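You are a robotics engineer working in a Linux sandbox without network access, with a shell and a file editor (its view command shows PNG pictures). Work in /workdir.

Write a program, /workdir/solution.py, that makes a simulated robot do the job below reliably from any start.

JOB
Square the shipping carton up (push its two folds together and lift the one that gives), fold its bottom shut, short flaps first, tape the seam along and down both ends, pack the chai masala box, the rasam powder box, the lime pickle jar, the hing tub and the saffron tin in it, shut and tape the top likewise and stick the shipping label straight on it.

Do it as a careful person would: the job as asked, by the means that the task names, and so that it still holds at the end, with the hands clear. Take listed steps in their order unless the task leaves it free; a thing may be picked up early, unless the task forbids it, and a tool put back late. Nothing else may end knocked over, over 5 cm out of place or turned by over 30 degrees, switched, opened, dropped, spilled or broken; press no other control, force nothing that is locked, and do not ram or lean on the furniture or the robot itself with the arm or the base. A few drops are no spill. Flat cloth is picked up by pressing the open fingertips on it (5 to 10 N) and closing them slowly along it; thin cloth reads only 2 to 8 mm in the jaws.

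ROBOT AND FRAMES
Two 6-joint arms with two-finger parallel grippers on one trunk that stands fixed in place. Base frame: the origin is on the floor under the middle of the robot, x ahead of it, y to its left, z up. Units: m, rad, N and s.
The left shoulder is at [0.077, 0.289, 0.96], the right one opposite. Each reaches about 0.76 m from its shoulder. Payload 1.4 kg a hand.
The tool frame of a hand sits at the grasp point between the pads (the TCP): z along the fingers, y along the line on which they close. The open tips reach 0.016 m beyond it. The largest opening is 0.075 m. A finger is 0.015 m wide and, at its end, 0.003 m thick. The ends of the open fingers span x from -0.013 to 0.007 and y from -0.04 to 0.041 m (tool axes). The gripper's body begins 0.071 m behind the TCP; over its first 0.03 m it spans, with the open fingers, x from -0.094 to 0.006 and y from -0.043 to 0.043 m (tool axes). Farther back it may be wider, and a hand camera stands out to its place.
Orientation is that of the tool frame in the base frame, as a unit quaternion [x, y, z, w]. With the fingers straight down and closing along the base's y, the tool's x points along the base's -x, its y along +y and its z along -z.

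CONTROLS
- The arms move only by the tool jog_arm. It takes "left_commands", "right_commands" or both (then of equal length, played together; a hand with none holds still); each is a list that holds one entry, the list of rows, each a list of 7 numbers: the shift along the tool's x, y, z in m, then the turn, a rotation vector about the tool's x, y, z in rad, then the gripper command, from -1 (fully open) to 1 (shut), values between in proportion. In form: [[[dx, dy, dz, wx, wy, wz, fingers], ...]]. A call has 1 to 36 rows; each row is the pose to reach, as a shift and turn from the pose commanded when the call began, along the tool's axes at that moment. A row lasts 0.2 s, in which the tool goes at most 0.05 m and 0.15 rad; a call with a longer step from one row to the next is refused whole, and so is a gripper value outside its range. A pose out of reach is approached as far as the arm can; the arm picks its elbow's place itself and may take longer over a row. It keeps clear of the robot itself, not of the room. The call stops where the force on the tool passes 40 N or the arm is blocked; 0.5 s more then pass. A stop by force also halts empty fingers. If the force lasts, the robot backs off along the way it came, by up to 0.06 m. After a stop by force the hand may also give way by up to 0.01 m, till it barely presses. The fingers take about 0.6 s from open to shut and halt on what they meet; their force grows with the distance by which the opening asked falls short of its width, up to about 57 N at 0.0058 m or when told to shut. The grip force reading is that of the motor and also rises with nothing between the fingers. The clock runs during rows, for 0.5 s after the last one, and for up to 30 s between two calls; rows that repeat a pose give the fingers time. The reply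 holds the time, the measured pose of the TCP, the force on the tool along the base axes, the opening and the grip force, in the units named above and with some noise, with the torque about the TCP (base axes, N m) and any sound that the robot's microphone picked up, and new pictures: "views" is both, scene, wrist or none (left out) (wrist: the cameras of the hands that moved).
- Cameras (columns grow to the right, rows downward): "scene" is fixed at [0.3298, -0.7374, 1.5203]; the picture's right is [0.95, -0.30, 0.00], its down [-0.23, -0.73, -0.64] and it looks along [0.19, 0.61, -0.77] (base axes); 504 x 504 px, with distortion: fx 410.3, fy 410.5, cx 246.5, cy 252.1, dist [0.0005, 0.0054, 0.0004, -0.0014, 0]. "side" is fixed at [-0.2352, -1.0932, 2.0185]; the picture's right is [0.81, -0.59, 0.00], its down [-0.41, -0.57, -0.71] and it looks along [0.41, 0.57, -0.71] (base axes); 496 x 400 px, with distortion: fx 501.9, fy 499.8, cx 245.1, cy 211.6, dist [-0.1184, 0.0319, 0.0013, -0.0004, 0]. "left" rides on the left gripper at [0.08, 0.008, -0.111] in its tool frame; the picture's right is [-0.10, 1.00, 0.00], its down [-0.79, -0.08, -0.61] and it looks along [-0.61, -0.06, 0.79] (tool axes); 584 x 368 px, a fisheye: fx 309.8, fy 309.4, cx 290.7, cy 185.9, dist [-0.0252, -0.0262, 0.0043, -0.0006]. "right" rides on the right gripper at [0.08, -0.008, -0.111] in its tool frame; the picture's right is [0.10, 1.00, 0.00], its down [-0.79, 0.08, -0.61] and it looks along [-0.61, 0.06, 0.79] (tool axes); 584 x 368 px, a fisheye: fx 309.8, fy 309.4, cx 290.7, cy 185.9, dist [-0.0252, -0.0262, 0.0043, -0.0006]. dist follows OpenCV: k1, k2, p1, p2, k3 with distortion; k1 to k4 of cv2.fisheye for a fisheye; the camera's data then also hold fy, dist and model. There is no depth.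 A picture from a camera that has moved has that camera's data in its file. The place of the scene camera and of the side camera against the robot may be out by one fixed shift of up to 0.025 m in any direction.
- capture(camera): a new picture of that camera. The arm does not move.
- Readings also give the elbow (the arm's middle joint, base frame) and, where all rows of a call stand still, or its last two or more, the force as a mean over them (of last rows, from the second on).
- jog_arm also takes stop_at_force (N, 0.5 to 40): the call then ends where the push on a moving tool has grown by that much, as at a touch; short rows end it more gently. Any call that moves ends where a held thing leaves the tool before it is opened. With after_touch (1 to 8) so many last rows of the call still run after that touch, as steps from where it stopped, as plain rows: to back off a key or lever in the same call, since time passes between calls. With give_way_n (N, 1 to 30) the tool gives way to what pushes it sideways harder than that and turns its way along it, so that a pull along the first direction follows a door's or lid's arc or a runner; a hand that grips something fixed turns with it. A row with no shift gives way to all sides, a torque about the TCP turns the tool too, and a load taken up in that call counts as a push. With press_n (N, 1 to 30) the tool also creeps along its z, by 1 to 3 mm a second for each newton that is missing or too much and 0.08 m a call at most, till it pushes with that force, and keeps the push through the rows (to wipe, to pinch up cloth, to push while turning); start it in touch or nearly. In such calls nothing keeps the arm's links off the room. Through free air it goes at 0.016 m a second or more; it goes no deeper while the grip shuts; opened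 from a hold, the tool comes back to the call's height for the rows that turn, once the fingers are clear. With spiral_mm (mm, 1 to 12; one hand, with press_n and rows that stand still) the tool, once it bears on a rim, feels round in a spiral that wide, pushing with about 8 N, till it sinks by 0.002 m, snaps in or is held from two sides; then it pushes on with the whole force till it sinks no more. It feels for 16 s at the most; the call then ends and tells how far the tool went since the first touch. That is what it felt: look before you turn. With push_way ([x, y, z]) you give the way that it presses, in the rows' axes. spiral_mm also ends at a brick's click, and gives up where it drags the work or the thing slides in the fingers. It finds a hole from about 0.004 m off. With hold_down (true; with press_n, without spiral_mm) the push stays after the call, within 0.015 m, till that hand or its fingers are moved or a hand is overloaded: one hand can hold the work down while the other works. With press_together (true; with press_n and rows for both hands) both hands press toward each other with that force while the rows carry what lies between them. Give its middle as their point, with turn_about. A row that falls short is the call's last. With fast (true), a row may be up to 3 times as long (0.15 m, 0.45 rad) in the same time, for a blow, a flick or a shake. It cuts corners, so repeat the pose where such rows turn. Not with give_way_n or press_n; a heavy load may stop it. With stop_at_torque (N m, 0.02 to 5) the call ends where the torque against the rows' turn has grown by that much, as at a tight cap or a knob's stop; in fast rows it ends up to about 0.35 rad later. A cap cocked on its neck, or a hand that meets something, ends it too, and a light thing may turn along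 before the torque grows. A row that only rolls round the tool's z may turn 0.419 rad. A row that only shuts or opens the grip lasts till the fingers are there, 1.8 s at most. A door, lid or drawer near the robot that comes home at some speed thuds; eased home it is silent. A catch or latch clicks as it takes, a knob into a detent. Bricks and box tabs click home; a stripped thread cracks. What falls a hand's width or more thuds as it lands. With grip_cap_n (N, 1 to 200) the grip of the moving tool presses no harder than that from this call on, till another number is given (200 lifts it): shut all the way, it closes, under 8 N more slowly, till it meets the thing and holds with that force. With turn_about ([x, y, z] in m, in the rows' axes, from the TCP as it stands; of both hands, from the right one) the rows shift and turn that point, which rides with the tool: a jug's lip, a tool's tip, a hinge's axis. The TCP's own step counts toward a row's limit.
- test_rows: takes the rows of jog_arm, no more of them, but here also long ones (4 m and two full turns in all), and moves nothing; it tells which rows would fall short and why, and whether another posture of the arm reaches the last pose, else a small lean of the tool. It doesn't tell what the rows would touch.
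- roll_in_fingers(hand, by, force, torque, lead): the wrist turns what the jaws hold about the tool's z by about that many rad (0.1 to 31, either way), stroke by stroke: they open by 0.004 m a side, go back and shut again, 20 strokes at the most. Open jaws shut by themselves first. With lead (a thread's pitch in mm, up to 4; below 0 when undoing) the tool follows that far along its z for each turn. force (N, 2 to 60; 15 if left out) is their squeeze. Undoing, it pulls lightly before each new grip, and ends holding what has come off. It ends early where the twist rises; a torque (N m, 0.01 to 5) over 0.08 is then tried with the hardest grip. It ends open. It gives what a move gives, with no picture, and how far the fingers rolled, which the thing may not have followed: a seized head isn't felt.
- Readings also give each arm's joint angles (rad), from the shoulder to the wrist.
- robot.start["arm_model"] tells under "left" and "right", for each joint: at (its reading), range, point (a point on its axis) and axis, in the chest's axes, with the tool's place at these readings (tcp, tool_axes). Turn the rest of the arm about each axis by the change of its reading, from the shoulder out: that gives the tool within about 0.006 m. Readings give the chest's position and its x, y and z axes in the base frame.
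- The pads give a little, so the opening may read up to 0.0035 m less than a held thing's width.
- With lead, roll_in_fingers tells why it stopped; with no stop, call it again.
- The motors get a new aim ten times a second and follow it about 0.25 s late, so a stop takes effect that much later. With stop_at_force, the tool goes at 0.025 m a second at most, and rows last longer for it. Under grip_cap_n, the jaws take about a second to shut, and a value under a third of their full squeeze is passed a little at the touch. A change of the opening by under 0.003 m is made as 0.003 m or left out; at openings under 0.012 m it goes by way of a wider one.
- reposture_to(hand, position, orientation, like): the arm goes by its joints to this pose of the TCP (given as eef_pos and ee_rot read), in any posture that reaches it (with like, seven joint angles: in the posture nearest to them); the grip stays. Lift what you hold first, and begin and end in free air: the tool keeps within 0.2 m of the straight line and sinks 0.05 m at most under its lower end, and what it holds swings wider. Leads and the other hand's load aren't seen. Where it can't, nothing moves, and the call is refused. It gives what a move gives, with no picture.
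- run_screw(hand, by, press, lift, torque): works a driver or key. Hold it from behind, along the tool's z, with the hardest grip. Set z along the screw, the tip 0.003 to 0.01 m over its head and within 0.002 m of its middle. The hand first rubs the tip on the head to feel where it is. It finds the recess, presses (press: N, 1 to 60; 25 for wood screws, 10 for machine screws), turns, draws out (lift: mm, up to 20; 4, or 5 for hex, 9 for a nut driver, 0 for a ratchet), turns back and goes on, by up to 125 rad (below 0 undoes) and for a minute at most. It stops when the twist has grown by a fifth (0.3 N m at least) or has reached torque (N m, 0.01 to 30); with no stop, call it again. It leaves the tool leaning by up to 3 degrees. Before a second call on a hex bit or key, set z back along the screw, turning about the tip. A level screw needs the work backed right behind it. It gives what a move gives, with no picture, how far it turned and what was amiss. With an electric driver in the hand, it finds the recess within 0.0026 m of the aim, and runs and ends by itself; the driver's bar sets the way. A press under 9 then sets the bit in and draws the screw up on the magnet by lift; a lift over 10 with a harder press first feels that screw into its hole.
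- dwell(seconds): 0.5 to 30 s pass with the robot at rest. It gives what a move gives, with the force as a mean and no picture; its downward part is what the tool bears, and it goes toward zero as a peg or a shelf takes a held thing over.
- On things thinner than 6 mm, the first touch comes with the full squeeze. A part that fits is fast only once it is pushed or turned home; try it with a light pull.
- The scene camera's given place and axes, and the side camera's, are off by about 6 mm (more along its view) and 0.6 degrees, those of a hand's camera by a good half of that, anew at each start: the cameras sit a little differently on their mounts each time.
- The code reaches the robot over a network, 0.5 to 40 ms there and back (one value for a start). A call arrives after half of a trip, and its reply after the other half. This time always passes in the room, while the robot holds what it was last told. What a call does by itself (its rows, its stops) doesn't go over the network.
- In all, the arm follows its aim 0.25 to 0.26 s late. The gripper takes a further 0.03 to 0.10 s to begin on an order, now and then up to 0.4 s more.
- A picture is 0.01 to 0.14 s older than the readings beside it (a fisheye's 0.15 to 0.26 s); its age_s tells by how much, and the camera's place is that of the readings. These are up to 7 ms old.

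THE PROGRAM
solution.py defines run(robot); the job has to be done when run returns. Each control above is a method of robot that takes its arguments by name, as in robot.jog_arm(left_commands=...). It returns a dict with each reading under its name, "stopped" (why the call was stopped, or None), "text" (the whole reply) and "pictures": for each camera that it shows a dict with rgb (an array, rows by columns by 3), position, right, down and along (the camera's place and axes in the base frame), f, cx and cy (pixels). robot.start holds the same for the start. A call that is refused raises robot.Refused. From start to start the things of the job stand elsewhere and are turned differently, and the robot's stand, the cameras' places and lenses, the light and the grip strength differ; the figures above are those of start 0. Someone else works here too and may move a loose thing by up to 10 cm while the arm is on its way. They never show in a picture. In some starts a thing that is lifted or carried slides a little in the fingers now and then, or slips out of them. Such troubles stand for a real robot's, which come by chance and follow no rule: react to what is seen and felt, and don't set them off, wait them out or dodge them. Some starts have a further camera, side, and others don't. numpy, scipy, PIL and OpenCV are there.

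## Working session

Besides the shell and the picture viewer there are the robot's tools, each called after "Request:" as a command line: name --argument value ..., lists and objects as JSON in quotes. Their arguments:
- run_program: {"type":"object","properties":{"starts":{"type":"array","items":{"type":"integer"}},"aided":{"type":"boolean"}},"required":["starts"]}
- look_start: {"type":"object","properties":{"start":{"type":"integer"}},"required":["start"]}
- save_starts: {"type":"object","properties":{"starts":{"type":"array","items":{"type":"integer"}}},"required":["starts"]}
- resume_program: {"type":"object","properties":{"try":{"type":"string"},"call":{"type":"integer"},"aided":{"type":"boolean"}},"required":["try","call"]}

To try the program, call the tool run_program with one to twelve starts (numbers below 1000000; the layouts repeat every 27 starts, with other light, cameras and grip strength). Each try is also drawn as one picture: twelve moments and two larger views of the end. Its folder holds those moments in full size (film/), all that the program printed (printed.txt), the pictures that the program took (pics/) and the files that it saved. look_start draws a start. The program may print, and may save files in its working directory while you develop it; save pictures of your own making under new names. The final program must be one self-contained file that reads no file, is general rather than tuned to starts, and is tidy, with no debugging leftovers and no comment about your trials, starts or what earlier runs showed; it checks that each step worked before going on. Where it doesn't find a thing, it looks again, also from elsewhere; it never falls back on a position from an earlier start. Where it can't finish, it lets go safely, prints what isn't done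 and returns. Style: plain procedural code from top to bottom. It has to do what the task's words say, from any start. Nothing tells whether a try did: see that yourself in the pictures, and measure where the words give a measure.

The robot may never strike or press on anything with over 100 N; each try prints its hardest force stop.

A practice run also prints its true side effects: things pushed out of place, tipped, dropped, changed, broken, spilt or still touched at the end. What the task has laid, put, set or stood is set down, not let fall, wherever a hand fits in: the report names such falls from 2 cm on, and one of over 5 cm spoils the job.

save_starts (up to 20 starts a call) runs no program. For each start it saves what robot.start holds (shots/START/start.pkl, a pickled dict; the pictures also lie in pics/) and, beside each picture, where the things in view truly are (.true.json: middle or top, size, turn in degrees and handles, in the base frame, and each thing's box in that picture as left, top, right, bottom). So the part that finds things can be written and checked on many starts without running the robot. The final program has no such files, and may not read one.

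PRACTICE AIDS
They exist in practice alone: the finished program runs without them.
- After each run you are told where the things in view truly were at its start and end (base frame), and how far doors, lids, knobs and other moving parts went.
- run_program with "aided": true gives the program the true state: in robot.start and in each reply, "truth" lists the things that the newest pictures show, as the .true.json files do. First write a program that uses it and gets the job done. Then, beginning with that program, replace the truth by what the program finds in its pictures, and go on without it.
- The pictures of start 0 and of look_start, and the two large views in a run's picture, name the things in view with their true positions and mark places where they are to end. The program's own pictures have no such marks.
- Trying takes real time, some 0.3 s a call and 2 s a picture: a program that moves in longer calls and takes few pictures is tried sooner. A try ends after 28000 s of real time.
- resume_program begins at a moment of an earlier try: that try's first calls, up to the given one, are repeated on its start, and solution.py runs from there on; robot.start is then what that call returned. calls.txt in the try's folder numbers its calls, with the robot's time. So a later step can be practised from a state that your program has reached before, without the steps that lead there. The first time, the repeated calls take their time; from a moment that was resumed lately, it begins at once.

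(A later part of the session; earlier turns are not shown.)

```bash
cd /workdir; cat src/geo.py src/motion.py
```

```text
import math
import numpy as np
import cv2
from scipy.spatial.transform import Rotation as Rot

np.set_printoptions(precision=4, suppress=True, linewidth=160)
X, Y, Z = np.eye(3)
deg = math.radians


def V(*a):
    return np.array(a, float)


def unit(v):
    v = np.asarray(v, float)
    return v / np.linalg.norm(v)


def turned(v):
    return cv2.Rodrigues(np.asarray(v, float))[0]


def rot(axis, angle):
    return turned(unit(axis) * angle)


def rotvec(R):
    return Rot.from_matrix(R).as_rotvec()


def frame(z, y=None, x=None):
    z = unit(z)
    if y is None:
        y = np.cross(z, x)
    y = unit(y - z * (z @ y))
    return np.column_stack([np.cross(y, z), y, z])


DOWN = frame(-Z, Y)
LIM = np.array([[-2.583, 3.019], [-1.535, 2.059], [0.035, 3.054], [-1.535, 1.535], [0.035, 3.106], [-2.059, 2.059]])


def ik(hand, p, R):
    s = 1.0 if hand == 'right' else -1.0
    w = p + R @ V(-0.044, 0, -0.1663) - V(0.06, -0.3 * s, 0.96)
    a = math.atan2(w[1], w[0])
    L = rot(Z, -a) @ R
    yaw = math.asin(max(-1, min(1, L[1, 2])))
    pitch = math.atan2(-L[2, 2], L[0, 2])
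    if pitch < -math.pi / 2:
        pitch += 2 * math.pi
    M = (rot(Y, pitch) @ rot(Z, yaw)).T @ L
    roll = math.atan2(M[2, 1], M[1, 1])
    r = math.hypot(w[0], w[1]) - 0.02 - 0.074 * math.cos(pitch)
    h = w[2] + 0.074 * math.sin(pitch)
    l1, l2, d = 0.264, 0.25224, math.hypot(r, h)
    c = (d * d - l1 * l1 - l2 * l2) / (2 * l1 * l2)
    e = math.acos(max(-1, min(1, c)))
    q2 = math.atan2(r, h) - math.atan2(l2 * math.sin(e), l1 + l2 * math.cos(e))
    q3 = e + 0.24017
    q4 = pitch - q2 - (q3 - math.pi / 2)
    q = V(s * a, q2, q3, q4, math.pi / 2 - s * yaw, s * roll)
    margin = min((q - LIM[:, 0]).min(), (LIM[:, 1] - q).min(), e if c < 1 else (l1 + l2 - d) * 10)
    return q, margin


def fk(hand, q, jac=False):
    s = 1.0 if hand == 'right' else -1.0
    p, R = V(0.06, -0.3 * s, 0.96), np.eye(3)
    pts, axes = [], []
    for off, ax, a in ((V(0, 0, 0), s * Z, q[0]), (V(0.02, 0, 0), Y, q[1]), (V(0, 0, 0.264), Y, q[2] - math.pi / 2),
                       (V(0.245, 0, 0.06), Y, q[3]), (V(0.074, 0, 0), -s * Z, q[4] - math.pi / 2), (V(0, 0, 0), s * X, q[5])):
        p = p + R @ off
        pts.append(p)
        axes.append(R @ ax)
        R = R @ rot(ax, a)
    p, R = p + R @ V(0.1663, 0, -0.044), R @ np.column_stack([-Z, Y, X])
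    if jac:
        return p, R, np.hstack([np.cross(axes, p - np.array(pts)), axes]).T, pts
    return p, R




def cam_of(pic):
    """Camera record: place, axes (columns right, down, along) and lens."""
    A = np.column_stack([pic['right'], pic['down'], pic['along']]).astype(float)
    u, _, vt = np.linalg.svd(A)
    return dict(p=np.array(pic['position'], float), R=u @ vt, f=V(pic['f'], pic.get('fy', pic['f'])), c=V(pic['cx'], pic['cy']),
                k=np.array(pic.get('dist', [0] * 5), float), fish=pic.get('model') == 'fisheye', rgb=pic.get('rgb'))


def project(cam, P):
    Q = (np.asarray(P, float) - cam['p']) @ cam['R']
    k = cam['k']
    if cam['fish']:
        r = np.hypot(Q[..., 0], Q[..., 1]) + 1e-12
        t = np.arctan2(r, Q[..., 2])
        u = np.minimum(t, 1.45) ** 2
        xy = Q[..., :2] * (t * (1 + u * (k[0] + u * (k[1] + u * (k[2] + u * k[3])))) / r)[..., None]
    else:
        w = np.maximum(Q[..., 2], 1e-3)
        x, y = Q[..., 0] / w, Q[..., 1] / w
        u = np.minimum(x * x + y * y, 1.5)
        g = 1 + u * (k[0] + u * (k[1] + u * k[4]))
        xy = np.stack([x * g + 2 * k[2] * x * y + k[3] * (u + 2 * x * x), y * g + k[2] * (u + 2 * y * y) + 2 * k[3] * x * y], -1)
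    return xy * cam['f'] + cam['c']


def rays(cam, px):
    xy = (np.asarray(px, float) - cam['c']) / cam['f']
    k = cam['k']
    if cam['fish']:
        r = np.hypot(xy[..., 0], xy[..., 1]) + 1e-12
        t = r.copy()
        for _ in range(8):
            u = np.minimum(t, 1.45) ** 2
            t = r / (1 + u * (k[0] + u * (k[1] + u * (k[2] + u * k[3]))))
        d = np.concatenate([xy * (np.sin(t) / r)[..., None], np.cos(t)[..., None]], -1)
    else:
        x, y = xy[..., 0], xy[..., 1]
        for _ in range(8):
            u = x * x + y * y
            g = 1 + u * (k[0] + u * (k[1] + u * k[4]))
            x, y = (xy[..., 0] - 2 * k[2] * x * y - k[3] * (u + 2 * x * x)) / g, (xy[..., 1] - k[2] * (u + 2 * y * y) - 2 * k[3] * x * y) / g
        d = np.stack([x, y, np.ones_like(x)], -1)
        d /= np.linalg.norm(d, axis=-1, keepdims=True)
    return d @ cam['R'].T


def on_plane(cam, px, z):
    d = rays(cam, px)
    return cam['p'] + d * ((z - cam['p'][2]) / d[..., 2])[..., None]
from geo import *
import re
from types import SimpleNamespace

HANDS = ('left', 'right')
SIDE = {'left': 1.0, 'right': -1.0}
SLACK = V(0.0063, 0.004, 0.009, 0.014, 0.015, 0.017)
SLACK_BY_LOAD = V(0, 0.019, 0.006, 0.009, 0.018, 0)
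STIFF = V(80, 80, 80, 10, 10, 10)
BACKLASH = V(0.003, 0.0015, 0.0005, 0.0015, 0.003, 0.004)
# One arm's unknowns: joint offsets (6), sag (4), shift and turn of its root (6), shift and turn of its camera (6).
ARM_MEAN = np.r_[np.zeros(6), 0.008, 0.0, 0.012, 0.012, np.zeros(12)]
ARM_SPREAD = np.r_[0.012, 0.015, 0.02, 0.04, 0.04, 0.03, 0.008, 0.015, 0.01, 0.01, [0.008] * 3, [0.01] * 3, [0.003] * 3, [0.007] * 3]


G = SimpleNamespace()


class Trouble(Exception):
    """A step that could not be done."""


class Slipped(Trouble):
    """What a hand carried has left it."""


def log(*a):  # dev
    G.__dict__.get('say', print)(*a)  # dev


def begin(robot):
    G.robot, G.r, G.heard = robot, robot.start, ''
    G.cmd, G.q, G.way, G.bias, G.grip, G.arm, G.load, G.mount, G.push, G.point, G.held, G.empty = ({} for _ in range(12))
    G.fixed, G.cast, G.level, G.blocks, G.at = ({} for _ in range(5))
    G.box, G.carried, G.needed = SimpleNamespace(flaps={}), None, np.zeros((0, 4))
    for h in HANDS:
        G.arm[h], G.load[h], G.grip[h], G.way[h] = ARM_MEAN.copy(), None, -1.0, np.zeros(6)
        G.point[h], G.held[h] = Z * 0.016, np.zeros((0, 4))
        cam, (p, R) = cam_of(G.r['pictures'][h]), read_pose(h)
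        G.mount[h] = (R.T @ (cam['p'] - p), R.T @ cam['R'])
        resync(h)


def read_pose(h):
    return np.array(G.r[h + '_eef_pos'], float), Rot.from_quat(G.r[h + '_ee_rot']).as_matrix()


def weight(h, q):
    """Rough torques of the arm's own weight on its joints."""
    p, R, J, _ = fk(h, q, True)
    F = -Z * 11.8
    t = J.T @ np.r_[F, np.cross(R @ V(-0.04, 0, -0.12), F)]
    upper, fore = 0.264 * math.sin(q[1]), 0.176 * math.sin(q[1] + q[2] - 0.24)
    return V(0, (t[1] + 19.1 * upper + 12.8 * fore) / 8, (t[2] + 12.8 * fore) / 4, t[3], t[4], 0)


def unseen(h, q, way, arm):
    """What the joints truly stand beyond their readings: offsets, sag and backlash."""
    return arm[:6] + np.r_[0, arm[6:10], 0] * weight(h, q) - BACKLASH * way


def root(h):
    return V(0.06, 0.3 if h == 'left' else -0.3, 0.96)


def place_of(h, q, arm=None):
    arm = G.arm[h] if arm is None else arm
    p, R = fk(h, q)
    B = turned(arm[13:16])
    return root(h) + B @ (p - root(h)) + arm[10:13], B @ R


def solve(h, p, R):
    B = turned(G.arm[h][13:16])
    return ik(h, root(h) + B.T @ (p - G.arm[h][10:13] - root(h)), B.T @ R)


def reach(h, p, R):
    """Joints for a pose; where the elbow or the wrist would be at its end, the hand leans outward about its working point."""
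    point, axis = p + R @ G.point[h], rot(Z, deg(heading(h, p))) @ Y
    for tilt in range(21):
        B = rot(axis, -deg(tilt)) @ R
        q = solve(h, point - B @ G.point[h], B)[0]
        if q[2] > 0.5 and q[3] < LIM[3, 1] - 0.1:
            break
    G.eased = tilt  # dev
    if tilt > 8 and 'say' in vars(G) and time.time() - vars(G).get('told', 0) > 0.5: G.told = time.time(); log('   !! eased', h, tilt, p.round(3))  # dev
    return q


def joints(h):
    q = ik(h, *read_pose(h))[0]
    return q + unseen(h, q, G.way[h], G.arm[h])


def pose(h):
    return place_of(h, joints(h))


def aim(h):
    return place_of(h, G.q[h])


def resync(h):
    G.cmd[h], G.q[h], G.way[h], G.bias[h], G.push[h] = read_pose(h), joints(h), np.zeros(6), np.zeros(6), np.zeros(3)


def unload(h):
    G.load[h], G.point[h], G.held[h] = None, Z * 0.016, np.zeros((0, 4))


def anchor(h):
    """Makes the robot's commanded pose known again: it becomes the measured one."""
    G.r = G.robot.reposture_to(hand=h, position=G.r[h + '_eef_pos'], orientation=G.r[h + '_ee_rot'], like=G.r[h + '_joint angles'])
    resync(h)


def eye(h, p, R, arm=None):
    """Place and axes of a hand's camera when the tool stands at p, R."""
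    arm = G.arm[h] if arm is None else arm
    return p + R @ (G.mount[h][0] + arm[16:19]), R @ turned(arm[19:22]) @ G.mount[h][1]


def view(name):
    """The newest picture of a camera, with its calibrated place."""
    cam = cam_of(G.r['pictures'][name])
    if name in HANDS:
        cam['p'], cam['R'] = eye(name, *pose(name))
        cam['q'], cam['way'] = ik(name, *read_pose(name))[0], G.way[name]
    elif name in G.fixed:
        cam['p'], cam['R'] = G.fixed[name]
    cam['name'] = name
    return cam


def lead(h, q, way, push):
    """How far the joints' aims must lead to overcome friction, to bear the load and to push with the fingertips."""
    p, R, J, _ = fk(h, q, True)
    wrench = np.r_[push, np.cross(R @ G.point[h], push)]
    if G.load[h]:
        F = Z * G.load[h][0] * 9.81
        wrench += np.r_[F, np.cross(R @ G.load[h][1], F)]
    torque, own = J.T @ wrench, weight(h, q)
    borne = np.abs(own - torque / V(1, 8, 4, 1, 1, 1))
    return torque / STIFF + (SLACK + SLACK_BY_LOAD * borne) * way - V(0, 0.001, 0.001, 0.002, 0, 0) - V(0, 0.003, 0, 0, 0.01, 0) * own


def between(a, b, t):
    return a[0] + (b[0] - a[0]) * t, a[1] @ turned(rotvec(a[1].T @ b[1]) * t)


def span(a, b, step, turn):
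    return max(1, math.ceil(np.linalg.norm(b[0] - a[0]) / step - 1e-6), math.ceil(np.linalg.norm(rotvec(a[1].T @ b[1])) / turn - 1e-6))


def go(ways, step=0.035, turn=0.12, **kw):
    """ways: {hand: [(p, R[, grip[, push]]), ...]}; the hands pass their way points together."""
    last = {h: (*aim(h), G.grip[h], G.push[h]) for h in ways}
    track = {h: [] for h in ways}
    for i in range(max(len(w) for w in ways.values())):
        nxt = {}
        for h, w in ways.items():
            e = w[min(i, len(w) - 1)]
            nxt[h] = (*e, *last[h][len(e):])
        n = max(span(last[h], nxt[h], step, turn) for h in ways)
        for h in ways:
            for k in range(1, n + 1):
                q = reach(h, *between(last[h], nxt[h], k / n))
                track[h].append((q, nxt[h][2], last[h][3] + (nxt[h][3] - last[h][3]) * k / n))
        last = nxt
    return drive(track, **kw)


def drive(track, again=2, **kw):
    """Plays tracks of (joints, grip[, push]), with the aims led by the joints' friction and the sag under load.

    A hard touch stops the robot although the force does not last; the rest of the track is then played again."""
    track = {h: [(*e, G.push[h])[:3] for e in entries] for h, entries in track.items()}
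    steps, index, prev = [], [], dict(G.cmd)
    way, q0 = dict(G.way), dict(G.q)
    for i in range(len(next(iter(track.values())))):
        now = {}
        for h in track:
            q, g, F = track[h][i]
            way[h] = np.clip(way[h] + (q - q0[h]) / 0.004, -1, 1)
            G.bias[h] = G.bias[h] * np.exp(-np.abs(q - q0[h]) / 0.12 - np.abs(q - q0[h]).max() / 0.5)
            q0[h] = q
            qc = q - unseen(h, q, way[h], G.arm[h]) + G.bias[h] + lead(h, q, way[h], F)
            qc = np.clip(qc, LIM[:, 0] + V(0.01, 0.01, 0.26, 0.01, 0.03, 0.01), LIM[:, 1] - V(0.01, 0.01, 0.01, 0.01, 0.03, 0.01))
            now[h] = (fk(h, qc), g, q, way[h], F)
        n = max(span(prev[h], now[h][0], 0.048, 0.145) for h in track)
        steps += [{h: (between(prev[h], now[h][0], k / n), *now[h][1:]) for h in track} for k in range(1, n + 1)]
        index += [i] * n
        prev = {h: now[h][0] for h in track}
    for i in range(0, len(steps), 36):
        part, args = steps[i:i + 36], {}
        for h in track:
            p0, R0 = G.cmd[h]
            args[h + '_commands'] = [[[*map(float, R0.T @ (s[h][0][0] - p0)), *map(float, rotvec(R0.T @ s[h][0][1])), float(s[h][1])] for s in part]]
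        G.r = G.robot.jog_arm(**args, **kw)
        G.heard += G.r['text']
        ended = re.search(r'(?:stopped in|out of reach[^:]*:) row (\d+)', G.r['text'])
        row = min(len(part), int(ended[1])) - 1 if ended else len(part) - 1
        for h in track:
            G.cmd[h], G.grip[h], G.q[h], G.way[h], G.push[h] = part[row][h]
        if G.r['stopped']:
            why, holding = G.r['text'], {h: [(G.q[h], G.grip[h], G.push[h])] * 2 for h in HANDS if h not in track and G.push[h].any()}
            for h in HANDS:
                resync(h)
            if holding:
                drive(holding, 0)
            for h in re.findall(r'(left|right) hand\): the held thing left', why):
                if G.load[h]:
                    unload(h)
                    raise Slipped(f'something slipped out of the {h} hand')
            return again > 0 and 'passed its limit' in why and drive({h: track[h][index[i + row]:] + track[h][-1:] for h in track}, again - 1, **kw)
        if ended:
            for h in re.findall(r'(left|right) hand out of reach', G.r['text']):
                anchor(h)
            return False
    return True


def together(steps, **kw):
    """Both hands go through steps of {hand: way point}."""
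    return go({h: [s[h] for s in steps] for h in HANDS}, **kw)


def settle(*hands, tries=2, tol=0.002):
    """Nudges the joints until the readings agree with the aims."""
    for _ in range(tries):
        track = {}
        for h in hands:
            e = G.q[h] - joints(h)
            a, b = aim(h), pose(h)
            if np.linalg.norm(a[0] - b[0]) < tol and np.abs(e).max() < 0.012:
                continue
            big = np.abs(e) > V(0.0015, 0.0015, 0.002, 0.003, 0.004, 0.008)
            same = big & (np.sign(e) == np.sign(G.way[h]))
            G.bias[h] = np.clip(G.bias[h] + np.where(same, e, 0.5 * e * big), -0.05, 0.05)
            G.way[h] = np.where(big & ~same, np.sign(e), G.way[h])
            track[h] = [(G.q[h], G.grip[h])] * 2
        if not track:
            break
        drive(track)


def fingers(h, g, **kw):
    return drive({h: [(G.q[h], g)] * 2}, **kw)


def fingertip(h):
    p, R = pose(h)
    return p + R @ G.point[h]


def lag(h):
    return pose(h)[0] - aim(h)[0]


def dwell(t):
    G.r = G.robot.dwell(seconds=t)


def lean(heading, tilt, roll=0.0):
    """Tool axes: fingers tilted from straight down toward a heading, then rolled (degrees)."""
    return rot(Z, deg(heading)) @ rot(Y, -deg(tilt)) @ DOWN @ rot(Z, deg(roll))


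def heading(h, p):
    return math.degrees(math.atan2(p[1] - (0.3 if h == 'left' else -0.3), p[0] - 0.06))


def tip(p, R, *g):
    return (np.asarray(p, float) - R[:, 2] * 0.016, R, *g)


def swing(goals, grip=None, rate=0.11, hold=0, **kw):
    """Goes by the joints to {hand: (p, R)}."""
    end = {h: reach(h, *g[:2]) for h, g in goals.items()}
    n = 1 + int(max(np.abs(end[h] - G.q[h]).max() for h in end) / rate)
    return drive({h: [(G.q[h] + (end[h] - G.q[h]) * min(1, i / n), G.grip[h] if grip is None else grip) for i in range(1, n + hold + 1)] for h in end}, **kw)
```

```bash
cd /workdir; cat src/handling.py src/fold.py src/job.py src/harness.py
```

```text
from scene import *

# The tape gun's frame: x to its nose, y to the top of its roll, z up as it lies.
ROLLER = V(0.1415, -0.0505, 0)
GUN_BALLS = np.array([(x, -0.019, 0, 0.017) for x in (-0.14, -0.11, -0.08, -0.05, -0.02)] +
                     [(0.039 + 0.028 * math.cos(a), 0.008 + 0.028 * math.sin(a), z, 0.026) for a in np.arange(6) * math.pi / 3 for z in (-0.006, 0.006)] +
                     [(0.1415, -0.0505, z, 0.012) for z in (-0.018, 0, 0.018)] + [(0.105, -0.03, z, 0.018) for z in (-0.012, 0.012)])


def grip_for(width):
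    return max(-1.0, 1 - width / 0.0375)


def good_pose(name, x, turn, tilt, back=0.0):
    """The left hand's pose for holding one of the goods near its top, or backed off from there."""
    R = lean(turn, tilt)
    return placed(x, Z * (GOODS[name][2] - 0.012)) + unit(Z - R[:, 2] / 2) * back, R


def grasps(name, x, tilts, narrow=False):
    """Ways to take one of the goods at x, the easiest first: (merit, heading, tilt, width)."""
    a, b, _, is_round, _ = GOODS[name]
    ways = [(t, a) for t in range(-150, 91, 15)] if is_round else [(math.degrees(x[2]) + 90 * k, (b, a)[k % 2]) for k in range(0, 4, 2 if narrow else 1)]
    rated = [(merit('left', [good_pose(name, x, turn, tilt, back) for back in (0, 0.055)], ('table',), (name,), min(0.075, width + 0.022))
              - 1e-4 * i - 2e-5 * abs((turn - heading('left', x) + 180) % 360 - 180), turn, tilt, width) for turn, width in ways for i, tilt in enumerate(tilts)]
    return sorted((e for e in rated if e[0] > 0), reverse=True)


def good_balls(name, R, turn):
    a, b, high, _, _ = GOODS[name]
    r = min(b, high) / 2
    return np.array([(*(V(x * math.cos(turn), x * math.sin(turn), z - high + 0.012) @ R), b / 2) for x in ((b - a) / 2, (a - b) / 2) for z in (r, high - r)])


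def pick(name, choose):
    """Takes one of the goods by the grasp that choose(place) gives; returns that grasp, or None where it gives none."""
    for _ in range(6):
        x = G.at[name]
        grasp = choose(x)
        if grasp is None:
            return None
        _, turn, tilt, width = grasp
        travel({'left': good_pose(name, x, turn, tilt, 0.055)}, grip=grip_for(width + 0.024))
        settle('left')
        seen = find_good([snap(n) for n in ('left', *G.watchers)], name, (x[0] - 0.02, x[0] + 0.02, x[1] - 0.02, x[1] + 0.02))
        if seen is None or np.linalg.norm((seen - x)[:2]) > 0.02:
            find(name)
            continue
        twist = 0.0 if GOODS[name][3] else (seen[2] - x[2] + math.pi / 2) % math.pi - math.pi / 2
        note(name, V(*seen[:2], x[2] + twist))
        G.spy.thing(name)  # dev
        if abs(twist) > deg(20):
            continue
        x, turn = G.at[name], turn + math.degrees(twist)
        go({'left': [good_pose(name, x, turn, tilt, back) for back in (0.045, 0)]}, step=0.012)
        settle('left')
        if lag('left')[2] < 0.008:
            fingers('left', 1.0, grip_cap_n=25)
            go({'left': [(aim('left')[0] + Z * 0.02, aim('left')[1])]}, step=0.012)
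            log('   gripped', name, G.r['left_width'], width)  # dev
            if abs(G.r['left_width'] - width + 0.001) < 0.005:
                del G.blocks[name]
                G.held['left'], G.load['left'] = good_balls(name, lean(turn, tilt), x[2]), (0.1, np.zeros(3))
                G.carried = (name, x[2] - deg(turn), tilt, width)
                return G.carried
            go({'left': [good_pose(name, x, turn, tilt)]}, step=0.012)
        fingers('left', grip_for(width + 0.024), grip_cap_n=200)
        go({'left': [good_pose(name, x, turn, tilt, 0.06)]}, step=0.02)
        find(name)
    raise Trouble(f'the {name} could not be picked up')


def put(way, out):
    """Carries what the left hand holds along a way that ends where it is to stand, lets go and leaves by another."""
    name, twist, _, width = G.carried
    travel({'left': way[0]})
    settle('left')
    go({'left': way[1:-1] + [(way[-1][0] + Z * 0.012, way[-1][1])]}, step=0.015)
    settle('left')
    go({'left': [(way[-1][0] - Z * 0.003, way[-1][1])] * 2}, step=0.006)
    kept = G.r['left_width'] > width - 0.008
    log('   put', name, G.r['left_width'], (lag('left') * 1000).round())  # dev
    unload('left')
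    G.carried = None
    fingers('left', grip_for(width + 0.012), grip_cap_n=200)
    go({'left': [(way[-1][0] + Z * 0.025, way[-1][1])] + out}, step=0.02)
    y = way[-1][1][:, 1]
    note(name, V(*way[-1][0][:2], math.atan2(-y[0], y[1]) + twist))
    return kept


def in_the_way(place, high, margin):
    """Whether a thing at some place would be near the room that the work on the carton needs."""
    return gaps(G.needed[:, :3], G.needed[:, 3], [block((*place[:2], TABLE + high / 2), 0, (0.05, 0.05, high))]).min(initial=1) < margin


def free_places(name):
    """Places on the left of the table, clear of the work, where one of the goods could stand; the roomiest first."""
    P = ground(G.table[0] + 0.045, 0.64, 0.1, min(G.table[1] - 0.045, 0.36), TABLE + 0.03, 0.02).reshape(-1, 3)
    gap = gaps(P, 0.03, [b for n, b in G.blocks.items() if n not in ('table', name)])
    order = np.argsort(0.05 * np.linalg.norm(P[:, :2] - (0.45, 0.26), axis=1) - np.minimum(gap, 0.06))
    return [P[i, :2] for i in order if gap[i] > 0.015 and not in_the_way(P[i], GOODS[name][2], 0.016)]


def park(name, tilts=()):
    """Sets one of the goods aside, where it can later be taken with one of some tilts. Returns whether there was a way."""
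    def choose(x):
        for grasp in grasps(name, x, (20, 10, 30, 0, 40, 50, 56, 61, 66))[:6]:
            for place in free_places(name)[:25]:
                for turn in heading('left', place) + V(0, -30, 30, -60, 60, -90, 90):
                    G.aside = (V(*place, x[2] + deg(turn - grasp[1])), turn)
                    poses = [good_pose(name, G.aside[0], turn, grasp[2], back) for back in (0, 0.055)]
                    if merit('left', poses, ('table',), (name,), grasp[3] + 0.02) > 0.01 and (not tilts or grasps(name, G.aside[0], tilts, True)):
                        return grasp
        return None
    if not pick(name, choose):
        return False
    p, R = good_pose(name, *G.aside, G.carried[2])
    if not put([(p + Z * 0.04, R), (p, R)], [good_pose(name, *G.aside, G.carried[2], 0.06)]):
        find(name)
    return True


def gun_grasp(tilt, flipped):
    """The right hand's pose on the handle in the gun's frame; flipped, its camera is toward the nose."""
    return V(-0.052, -0.019, -0.003), rot(Y, -deg(tilt)) @ DOWN @ rot(Z, math.pi * flipped)


WORK_GRASP = gun_grasp(30, True)


def on_gun(x, grasp, up=0.0):
    return placed(x, grasp[0] + Z * (0.029 + up)), rot(Z, x[2]) @ grasp[1]


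def gun_ease(x, grasp):
    return merit('right', [on_gun(x, grasp, up) for up in (0, 0.07)], ('table',), ('gun', 'handle', 'carton'), 0.05)


def carry_gun(grasp):
    p, R = G.grasp = grasp
    G.load['right'], G.point['right'] = (0.36, R.T @ (V(0.02, -0.005, 0) - p)), R.T @ (ROLLER - p)
    G.held['right'] = np.column_stack([(GUN_BALLS[:, :3] - p) @ R, GUN_BALLS[:, 3]])


def take_gun(choose):
    """Takes the gun by the grasp that choose(place) gives; returns whether it gave one."""
    for _ in range(6):
        x = G.at['gun']
        grasp = choose(x)
        if grasp is None:
            return False
        travel({'right': on_gun(x, grasp, 0.07)}, grip=-0.4)
        settle('right')
        seen, pure, full = match([snap(n) for n in ('right', *G.watchers)], gun_shape, x, (0.006, 0.006, 0.06), 0.03)
        log('   gun at hover', (seen - x).round(3), pure, full)  # dev
        if pure < 0.8 or full < 0.4 or np.linalg.norm((seen - x) * (1, 1, 0.1)) > 0.025:
            find('gun')
            continue
        note('gun', seen)
        G.spy.thing('gun')  # dev
        go({'right': [on_gun(seen, grasp, up) for up in (0.05, 0)]}, step=0.015)
        settle('right')
        if lag('right')[2] < 0.008:
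            fingers('right', 1.0)
            log('   gripped gun', G.r['right_width'], G.r['right_grasp_force'])  # dev
            if abs(G.r['right_width'] - 0.0215) < 0.004:
                del G.blocks['gun'], G.blocks['handle']
                carry_gun(grasp)
                go({'right': [on_gun(seen, grasp, 0.03)] * 2}, step=0.01)
                return True
            fingers('right', -0.4)
        go({'right': [on_gun(seen, grasp, 0.07)]})
        find('gun')
    raise Trouble('the tape gun could not be picked up')


def lay_gun(x):
    travel({'right': on_gun(x, G.grasp, 0.03)}, pace=0.08)
    settle('right')
    go({'right': [on_gun(x, G.grasp, 0.004)]}, step=0.01)
    unload('right')
    go({'right': [on_gun(x, G.grasp)] * 2})
    fingers('right', -0.4)
    go({'right': [on_gun(x, G.grasp, 0.07)]})
    note('gun', x)
    G.spy.thing('gun')  # dev


def with_gun(work):
    """Does some work with the gun, and anew when the gun slips out of the hand."""
    for _ in range(4):
        try:
            return work()
        except Slipped:
            p, R = aim('right')
            go({'right': [(p, R, -0.4, 0 * Z), (p + Z * 0.05, R)]})
            find('gun')
    raise Trouble('the tape gun keeps slipping')


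def move_gun(goal):
    """Lays the gun elsewhere; returns where it was."""
    def choose(x):
        places.append(x)
        ways = [gun_grasp(tilt, flipped) for flipped in (False, True) for tilt in (15, 25, 5, 35, 45)]
        return max(ways, key=lambda g: min(gun_ease(x, g), gun_ease(goal, g)))
    places = []
    with_gun(lambda: take_gun(choose) and lay_gun(goal))
    return places[0]


def fetch_gun():
    """Takes the gun as it is held for taping."""
    for _ in range(3):
        if take_gun(lambda x: WORK_GRASP if gun_ease(x, WORK_GRASP) > 0 else None):
            return
        move_gun(G.rack)
    raise Trouble('the tape gun lies out of reach')
from erect import *

# The edge of the hand's body that is farthest from the fingers' axis, in the tool's frame.
BAR = V(-0.104, 0, -0.063)


def spot(box, v, u, z):
    """A point by the middle of a carton's rim: v across, u along it to the left, z up."""
    return box[0] + rot(Z, box[1]) @ V(v, u, z)


def flap_pose(box, name, tilt, off, bend, ahead=0.0, grip=1.0, down=0.0, skew=0.0, deep=0.055):
    """Fingers astride an upper flap, off from its middle toward the hand; the flap is bent inward, and the hand by some degrees more."""
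    hinge, n, _ = sides(*box, skew)[name]
    axis = np.cross(n, Z)
    way = axis * np.sign(axis @ rot(Z, box[1]) @ (X if name in HANDS else -Y))
    R = rot(axis, deg(bend + ahead)) @ lean(math.degrees(math.atan2(way[1], way[0])), tilt)
    return (*tip(hinge - way * off + rot(axis, deg(bend)) @ Z * deep, R), grip, -Z * down)


def pinch_flap(h, name, tilt, off, ahead=0.0, wide=-0.6, free=()):
    """Takes an upper flap between the fingers; returns the carton's place."""
    for _ in range(3):
        box, bend = (G.box.c, G.box.psi), G.box.flaps[name]

        def at(share, grip, **kw):
            return flap_pose(box, name, tilt, off, bend, ahead * share, grip, skew=G.box.skew, **kw)
        travel({h: at(1, wide, deep=0.115)}, grip=wide)
        go({h: [at(1, wide), at(0.7, 0.2), at(0.3, 0.7), at(0, 1.0), at(0, 1.0)]}, step=0.012, turn=0.08)
        if G.r[h + '_grasp_force'] < 30:
            fingers(h, 0.7)
            fingers(h, 1.0)
        log('   pinch', name, G.r[h + '_width'], G.r[h + '_grasp_force'], (lag(h) * 1000).round())  # dev
        if pinched(h) and G.r[h + '_width'] < 0.006:
            return box
        go({h: [at(0, wide), at(1, wide, deep=0.115)]}, step=0.015)
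        see_box(h, free=(*free, name))
    raise Trouble(f'the {name} flap could not be taken')


def crease_short():
    """Bends the short flaps of the loose tube one by one; held down by them, it is pulled square and to its place."""
    for name, ahead, tilt in (('right', 0, 28), ('left', 15, 30)):
        c, _ = pinch_flap('right', name, tilt, 0.0, ahead, -1.0, ('skew',))
        box, skew = (V(*G.work, c[2]), 0.0), G.box.skew

        def at(bend, ahead, share, **kw):
            return flap_pose(box, name, tilt, 0.0, bend, ahead, skew=skew * share, **kw)
        go({'right': [at(0, 0, 1, down=-1), at(0, 0, 1, down=3), at(5, 10, 0.8, down=5), at(20, 14, 0.4, down=6), at(35, 14, 0, down=6), at(45, 14, 0, down=6),
                      at(25, 0, 0, down=1), at(22, 0, 0, grip=0.0), at(22, 0, 0, grip=0.0, deep=0.125)]}, step=0.01, turn=0.08)
        set_box(c=box[0], psi=0.0, skew=0.0, **{name: 25})
        see_box(*HANDS, free=('skew', name))


def short_pose(h, box, bend, torque=0.0, gap=0.0):
    """Shut fingertips that push a short flap inward."""
    A, s, a = rot(Z, box[1]), SIDE[h], deg(bend)
    n, up = V(0, s * math.cos(a), math.sin(a)), V(0, -s * math.sin(a), math.cos(a))
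    R = A @ (lean(-90, 52) @ rot(X, deg(-8)) if h == 'left' else rot(Y, deg(-4)) @ lean(90, 42, 180))
    return (*tip(spot(box, *(V(0.007, s * LONG / 2, -CARD) + up * 0.057 + n * (0.006 + gap))), R), 1.0, -A @ n * torque / 0.057)


def bar_pose(box, up, u, v, tilt, down=0.0):
    """The right hand upside down, so that the edge of its body bears on flaps like a bar; at a tilt of 41 the fingertips are as low."""
    R = rot(Z, box[1]) @ rot(Y, deg(-2)) @ lean(90, tilt, 180)
    return spot(box, v, u, up) - R @ BAR, R, 1.0, -Z * down


def fold_short():
    """Folds both short flaps at once; in the end the right hand lies across them."""
    box, first = (G.box.c, G.box.psi), min(G.box.flaps[h] for h in HANDS)

    def at(*a, **kw):
        return {h: short_pose(h, box, *a, **kw) for h in HANDS}

    def bar(up, u, down=0.0):
        return bar_pose(box, up, u, -0.024, 42, down)
    torque = 0.25 if first < 15 else 0.15
    travel(at(first, gap=0.04), grip=1.0)
    together([at(first), at(first + 7, torque * 0.6), at(first + 17, torque), at(first + 30, torque), *(at(bend, 0.16) for bend in (60, 75, 90, 100) if bend > first + 30)], step=0.012)
    log('   short', *((lag(h) * 1000).round() for h in HANDS))  # dev
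    go({'right': [at(80, 0.05)['right'], at(60)['right'], at(45, gap=0.02)['right'], bar(0.085, -0.19), bar(0.072, -0.08)]}, step=0.02)
    G.point['right'] = BAR
    settle('right')
    go({'right': [bar(0.047, -0.077), bar(0.025, -0.069, 1.5), bar(0.005, -0.064, 2.5), bar(-0.007, -0.063, 3)]}, step=0.008)
    log('   bar', (lag('right') * 1000).round())  # dev
    G.point['right'] = (BAR + Z * 0.016) / 2
    together([{'left': e['left'], 'right': bar(-0.007, -0.063, down)} for e, down in ((at(92, 0.1), 4), (at(80), 5.5), (at(60, gap=0.02), 5.5))], step=0.012)
    log('   bridge', (lag('right') * 1000).round())  # dev
    set_box(left=90, right=90)
    see_box('left')


def hold_pose(box, up, down=0.0, v=0.0):
    """The left hand's open fingertips, one on each long flap."""
    return (*tip(spot(box, v, 0.085, up), rot(Z, box[1]) @ lean(-90, 54)), -1.0, -Z * down)


def leave_flap():
    p, R = aim('left')
    go({'left': [(p, R, 0.65, 0 * Z), (p, R), (p, R), (p + rot(Z, G.box.psi) @ V(0, 0.06, 0.012), R)]}, step=0.012)


def fold_far():
    """Bends the far flap over the short ones, which it then keeps down, and lets the right hand press it flat."""
    held = box = pinch_flap('left', 'far', 70, 0.09)

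    def far(bend, ahead, down):
        return flap_pose(held, 'far', 70, 0.09, bend, ahead, down=down)

    def bar(up, v, down=0.0):
        return bar_pose(box, up, -0.085, v, 54, down)
    go({'left': [far(0, 0, 4), far(5, 6, 6), far(20, 8, 6), far(40, 5, 5)]}, step=0.01, turn=0.08)
    log('   far 40', (lag('left') * 1000).round())  # dev
    go({'right': [bar_pose(box, 0.03, -0.063, -0.024, 42), bar_pose(box, 0.085, -0.075, -0.024, 46)]}, step=0.012)
    G.point['right'] = BAR
    go({'left': [far(55, 2, 4), far(64, 0, 4)], 'right': [bar(0.085, 0), bar(0.07, 0.05)]}, step=0.01, turn=0.08)
    set_box(far=64)
    box = see_box(close=('right',))
    go({'right': [bar(0.055, 0.061)]}, step=0.012)
    settle('right')
    go({'right': [bar(0.035, 0.061, 1), bar(0.028, 0.06, 3)]}, step=0.012)
    leave_flap()
    go({'right': [bar(0.012, 0.057, 5), bar(0.002, 0.056, 7), bar(0.002, 0.056, 10), bar(0.002, 0.056, 13)]}, step=0.008)
    log('   far shut', (lag('right') * 1000).round())  # dev
    set_box(far=90)
    see_box('left', close=('right',))


def fold_near():
    """Creases the near flap and sweeps it flat; in the end the left hand holds both long flaps down."""
    box = pinch_flap('left', 'near', 78, 0.09)

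    def near(bend, ahead, down):
        return flap_pose(box, 'near', 78, 0.09, bend, ahead, down=down)

    def sweeping(bend, down):
        return hold_pose(box, 0.003 + 0.055 * math.cos(deg(bend)), down, 0.055 * math.sin(deg(bend)) - 0.05)
    go({'left': [near(5, 6, 3), near(20, 8, 4), near(50, 5, 4), near(64, 0, 4), near(40, 0, 0)]}, step=0.01, turn=0.08)
    leave_flap()
    set_box(near=35)
    travel({'left': hold_pose(box, 0.11, 0, -0.042)}, grip=-1.0)
    go({'left': [sweeping(*e) for e in ((10, 0), (30, 0), (45, 1), (60, 2), (75, 3), (90, 4), (90, 8), (90, 12))]}, step=0.01)
    log('   held', (lag('left') * 1000).round())  # dev
    p, R = aim('right')
    go({'right': [(p, R, 1.0, -Z * 5), (p + Z * 0.01, R, 1.0, 0 * Z), (p + Z * 0.08, R)]}, step=0.012)
    unload('right')
    set_box(near=90)
    see_box('right')
    if lag('left')[2] > 0.008:
        raise Trouble('the long flaps are not down')


from pack import *


def work_zone(work):
    """The room that the standing carton and the left hand need round a place."""
    c = V(*work, TABLE + 2 * RIM)
    poses = [clamp_pose('left', V(work[0] + dx, work[1], TABLE + z), 0.0, turn, 0.03) for dx, z, turn in ((-0.012, 0.1, 0), (0.02, 0.085, 85))]
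    poses += [end_pose((c, deg(turn)), 0, 0.03) for turn in (0, 25, 50)]
    return room_for(poses, np.array([spot((c, deg(turn)), v, u, -0.07) for turn in (-5, 10, 25, 40, 56) for v in np.linspace(-0.085, 0.085, 5) for u in np.linspace(-0.12, 0.12, 7)]))


def choose_places():
    """Where the carton is opened and where it is worked on, clear of the label feeder, and where the gun waits."""
    def clear(zone, enough):
        return min(enough, gaps(zone[:, :3], zone[:, 3], [G.blocks['feeder'], G.blocks['label']]).min())

    def rack_ease(x):
        return min(gun_ease(x, WORK_GRASP), gun_ease(x, gun_grasp(15, False)), x[1] - G.table[2] - 0.08, G.bench[1] - 0.335 - x[1])
    benches = [V(max(x, G.table[0] + 0.115), y) for y in np.arange(-0.2, -0.281, -0.02) for x in (0.47, 0.445, 0.42)]
    G.bench = max(benches, key=lambda place: clear(opening(V(*place, 0))[1], 0.025))
    works = [V(max(x, G.table[0] + 0.105), y) for y in np.arange(-0.14, -0.181, -0.01) for x in (0.44, 0.425, 0.41)]
    G.work = max(works, key=lambda place: clear(work_zone(place), 0.005))
    log('   clear', clear(opening(V(*G.bench, 0))[1], 1), clear(work_zone(G.work), 1))  # dev
    G.rack = max((V(x, y, deg(turn)) for y in (-0.61, -0.63, -0.59, -0.65) for x in (0.46, 0.43) for turn in (30, 25)), key=rack_ease)
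    log('   places', G.bench, G.work, G.rack, np.round(G.table, 3))  # dev


def prepare():
    """Calibrates, looks round, and clears the gun and the goods out of the way."""
    G.flat = calibrate()
    G.blocks['carton'] = block((*G.flat[:2], TABLE + 0.007), G.flat[2], (0.272, 0.41, 0.014))
    survey()
    choose_places()
    G.home = move_gun(G.rack)
    clear_away(work_zone(G.work))


def shut_bottom():
    crease_short()
    fold_short()
    fold_far()
    fold_near()


def tape_bottom():
    seal(56)


def shut_top():
    see_box(*HANDS)
    fold_short()
    fold_far()
    fold_near()


def tape_top():
    seal(48)


def tidy():
    move_gun(G.home)
    travel(LOOKOUT, grip=-1.0)


STEPS = [('clearing the table', prepare), ('squaring the carton up', square_up), ('standing it up', stand_up), ('folding its bottom shut', shut_bottom),
         ('taping the bottom', tape_bottom), ('turning it over', flip), ('packing', pack), ('folding its top shut', shut_top),
         ('taping the top', tape_top), ('sticking the label on', stick_label), ('putting the tape gun back', tidy)]
import pickle, glob, time, os, traceback
def wrap(a,per=360): return (a+per/2)%per-per/2
class Spy:
    """Development harness: wraps the robot, logs to log.txt, keeps the truth apart from the program."""
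    def __init__(s,robot,n=0):
        s.robot,s.n,s.T,s.seen,s.t,s.watch,s.fr,s.last=robot,n,{},{},0,False,None,''; s.loud=s.pics=False; s.Refused=robot.Refused; s.f=open('log.txt','a'); s.start=s.take(robot.start); s.k=n
    def take(s,r):
        r=dict(r); t=r.pop('truth',None) or []
        for x in (t.get('things',t) if isinstance(t,dict) else t): s.T[x['name']]=x; s.seen[x['name']]=s.n
        s.t=r.get('t',s.t); return r
    def say(s,*a):
        s.f.write(f'[{s.n} {s.t:.0f}s] '+' '.join(f'{x:.4g}' if isinstance(x,float) else str(x) for x in a)+'\n'); s.f.flush()
    def __getattr__(s,name):
        fn=getattr(s.robot,name)
        def call(**kw):
            if s.pics and name=='jog_arm' and 'views' not in kw: kw['views']='scene'
            r=fn(**kw); s.n+=1
            r=s.take(r)
            known=('stops so far','t:','left_','right_','chest','left joints','right joints')
            extra=[l for l in r['text'].split('\n') if l.strip() and not l.startswith(known)] if name!='capture' else []
            if extra or r.get('stopped'): s.say('   >>',' | '.join(extra)[:130],*((r['left_force'],r['right_force']) if r.get('stopped') else ()))
            if s.watch and name=='jog_arm':
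                st=s.state()
                if st!=s.last or s.loud: s.say('     ~',st,*((r['left_force'],r['right_force']) if s.loud else ()))
                s.last=st
            return r
        return call
    def fresh(s,n,age=6): return s.T.get(n) if s.n-s.seen.get(n,-99)<=age else None
    def state(s,age=0):
        C='shipping carton'; out=[f"{n[16:].replace(' flap','').replace(' bottom','B').replace(' top','T').replace(' wall','W')}={t['now']:.0f}" for n,t in sorted(s.T.items()) if 'now' in t and s.fresh(n,age) and ('wall' in n and 'left' in n and abs(t['now']-90)>2.5 or 'flap' in n and abs(t['now'])>2.5 and abs(t['now']-90)>.6)]
        t=s.fresh(C,age)
        return ' '.join(out)+(f" {t['centre']} yaw {t['yaw']:.0f}"+(f" tilt {t['tilt']}" if t['tilt']!=90 else '') if t else '')
    def true_flat(s):
        b,l=s.T['shipping carton back wall'],s.T['shipping carton left wall']
        u=unit((V(*l['centre'])-V(*b['centre']))*V(1,1,0)); c=V(*b['centre'])+u*0.085
        return V(c[0],c[1],math.atan2(u[1],u[0])-math.pi/2)
    def framed(s,flat):
        try: s.fr=(s.true_flat(),V(*flat)); s.say('frame off',((s.fr[1]-s.fr[0])[:2]*1e3).round(),round(wrap(math.degrees(s.fr[1][2]-s.fr[0][2])),1))
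        except KeyError: s.fr=(np.zeros(3),np.zeros(3))
    def to(s,p,yaw=0):
        tf,fl=s.fr; d=deg(wrap(math.degrees(fl[2]-tf[2])))
        return V(*(fl[:2]+(rot(Z,d)@V(p[0]-tf[0],p[1]-tf[1],0))[:2]),p[2] if len(p)>2 else 0),yaw+math.degrees(d)
    def thing(s,name):
        t=s.fresh({'gun':'red tape gun','label':'shipping label'}.get(name,name),12)
        if not t: return
        p,y=s.to(t['centre'],t['yaw']); x=G.at[name]
        s.say('     err',name,((x[:2]-p[:2])*1e3).round(),'' if name in GOODS and GOODS[name][3] else round(wrap(math.degrees(x[2])-y-(90 if name=='label' else 0),360 if name in('gun','label') else 180)),'tilt',t['tilt'])
    def keep(s,kind,cams,**d):
        pickle.dump(dict(d,cams=[slim(c) for c in cams],cast=G.cast,level=G.level,T={k:v for k,v in s.T.items() if s.fresh(k)},fr=s.fr),open(f'd_{kind}_{s.n:03d}.pkl','wb'))
    def true_box(s):
        w={k:s.fresh('shipping carton'+k) for k in (' left wall',' right wall','',' back wall')}; P={k:s.to(t['centre'])[0] for k,t in w.items() if t}
        c=(P[' left wall']+P[' right wall'])/2 if ' left wall' in P and ' right wall' in P else (P['']+P[' back wall'])/2 if '' in P and ' back wall' in P else None
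        t=w[''] or w[' back wall']
        return c,(wrap(s.to(t['centre'],t['yaw'])[1]+90,180) if t else None)
    def box(s,cams,best,free):
        n=best[0]; c,psi=s.true_box() if s.T else (None,None)
        s.say('   box',n['c'][:2].round(3),round(math.degrees(n['psi'])),*(f"{k}={math.degrees(n[k]) if k=='skew' else n[k]:.0f}" for k in free),f'{best[1]:.2f}/{best[2]:.2f}',
              'err',c is not None and ((n['c']-c)[:2]*1e3).round(),psi is not None and round(math.degrees(n['psi'])-psi),'|',s.state(6).split(' [')[0])
        s.keep('box',cams,best=best,free=free)
    def lying(s,cams,x,pure,cover):
        c,_=s.true_box() if s.T else (None,None)
        s.say('   lying',x[:2].round(3),np.degrees(x[2:]).round(),f'{pure:.2f}/{cover:.2f}','err',c is not None and ((x[:2]-c[:2])*1e3).round(),'|',s.state(6)); s.keep('lying',cams,x=x)
    def flat(s,cams,x,pure,cover):
        try: t=s.true_flat(); p,y=s.to(t,math.degrees(t[2])); e=(((x-p)[:2]*1e3).round(),round(wrap(math.degrees(x[2])-y)))
        except KeyError: e=''
        s.say('   flat',x[:2].round(3),round(math.degrees(x[2])),f'{pure:.2f}/{cover:.2f}','err',*e)
    def gun(s,tag):
        if not s.T: return
        if not s.fresh('red tape gun',0): snap('scene')
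        t=s.fresh('red tape gun',0)
        if not t: return
        p,R=pose('right'); Rg=R@G.grasp[1].T; o=p-Rg@G.grasp[0]; A=rot(Z,G.box.psi)
        s.say('     gun',tag,'true-model vuz',(A.T@(s.to(t['centre'])[0]-o)*1e3).round(),'tilt',t['tilt'],round(math.degrees(math.acos(Rg[2,2]))),'roller',(A.T@(fingertip('right')-G.box.c)*1e3).round())
def slim(cam): return {k:v for k,v in cam.items() if k in('p','R','f','c','k','fish','rgb','name','arms')}
def ckpt(name):
    d={k:v for k,v in G.__dict__.items() if k not in('robot','say','spy')}; d['_spy']={k:getattr(G.spy,k) for k in ('n','T','seen','fr')}
    pickle.dump(d,open(f'ck_{name}.pkl','wb')); log('== ckpt',name,'call',G.spy.n,time.strftime('%H:%M:%S'),f'cpu {time.process_time():.0f}')
def devrun(robot,last=99,src=None,first=0,watch=(),pics=(),loud=False):
    spy=Spy(robot); spy.loud=loud
    if src:
        d=pickle.load(open(glob.glob(f'/workdir/runs/{src}/ck_{first}.pkl')[0],'rb')); spy.__dict__.update(d.pop('_spy')); G.__dict__.update(d); G.robot=spy
    else: begin(spy)
    G.say,G.spy=spy.say,spy
    try:
        for i,(name,step) in enumerate(STEPS):
            if first<=i<=last:
                log('==',i,name); spy.watch=i in watch; spy.pics=i in pics; step(); ckpt(i+1)
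    except Trouble as e: log('TROUBLE',e)
    except Exception: log('CRASH',traceback.format_exc())
```

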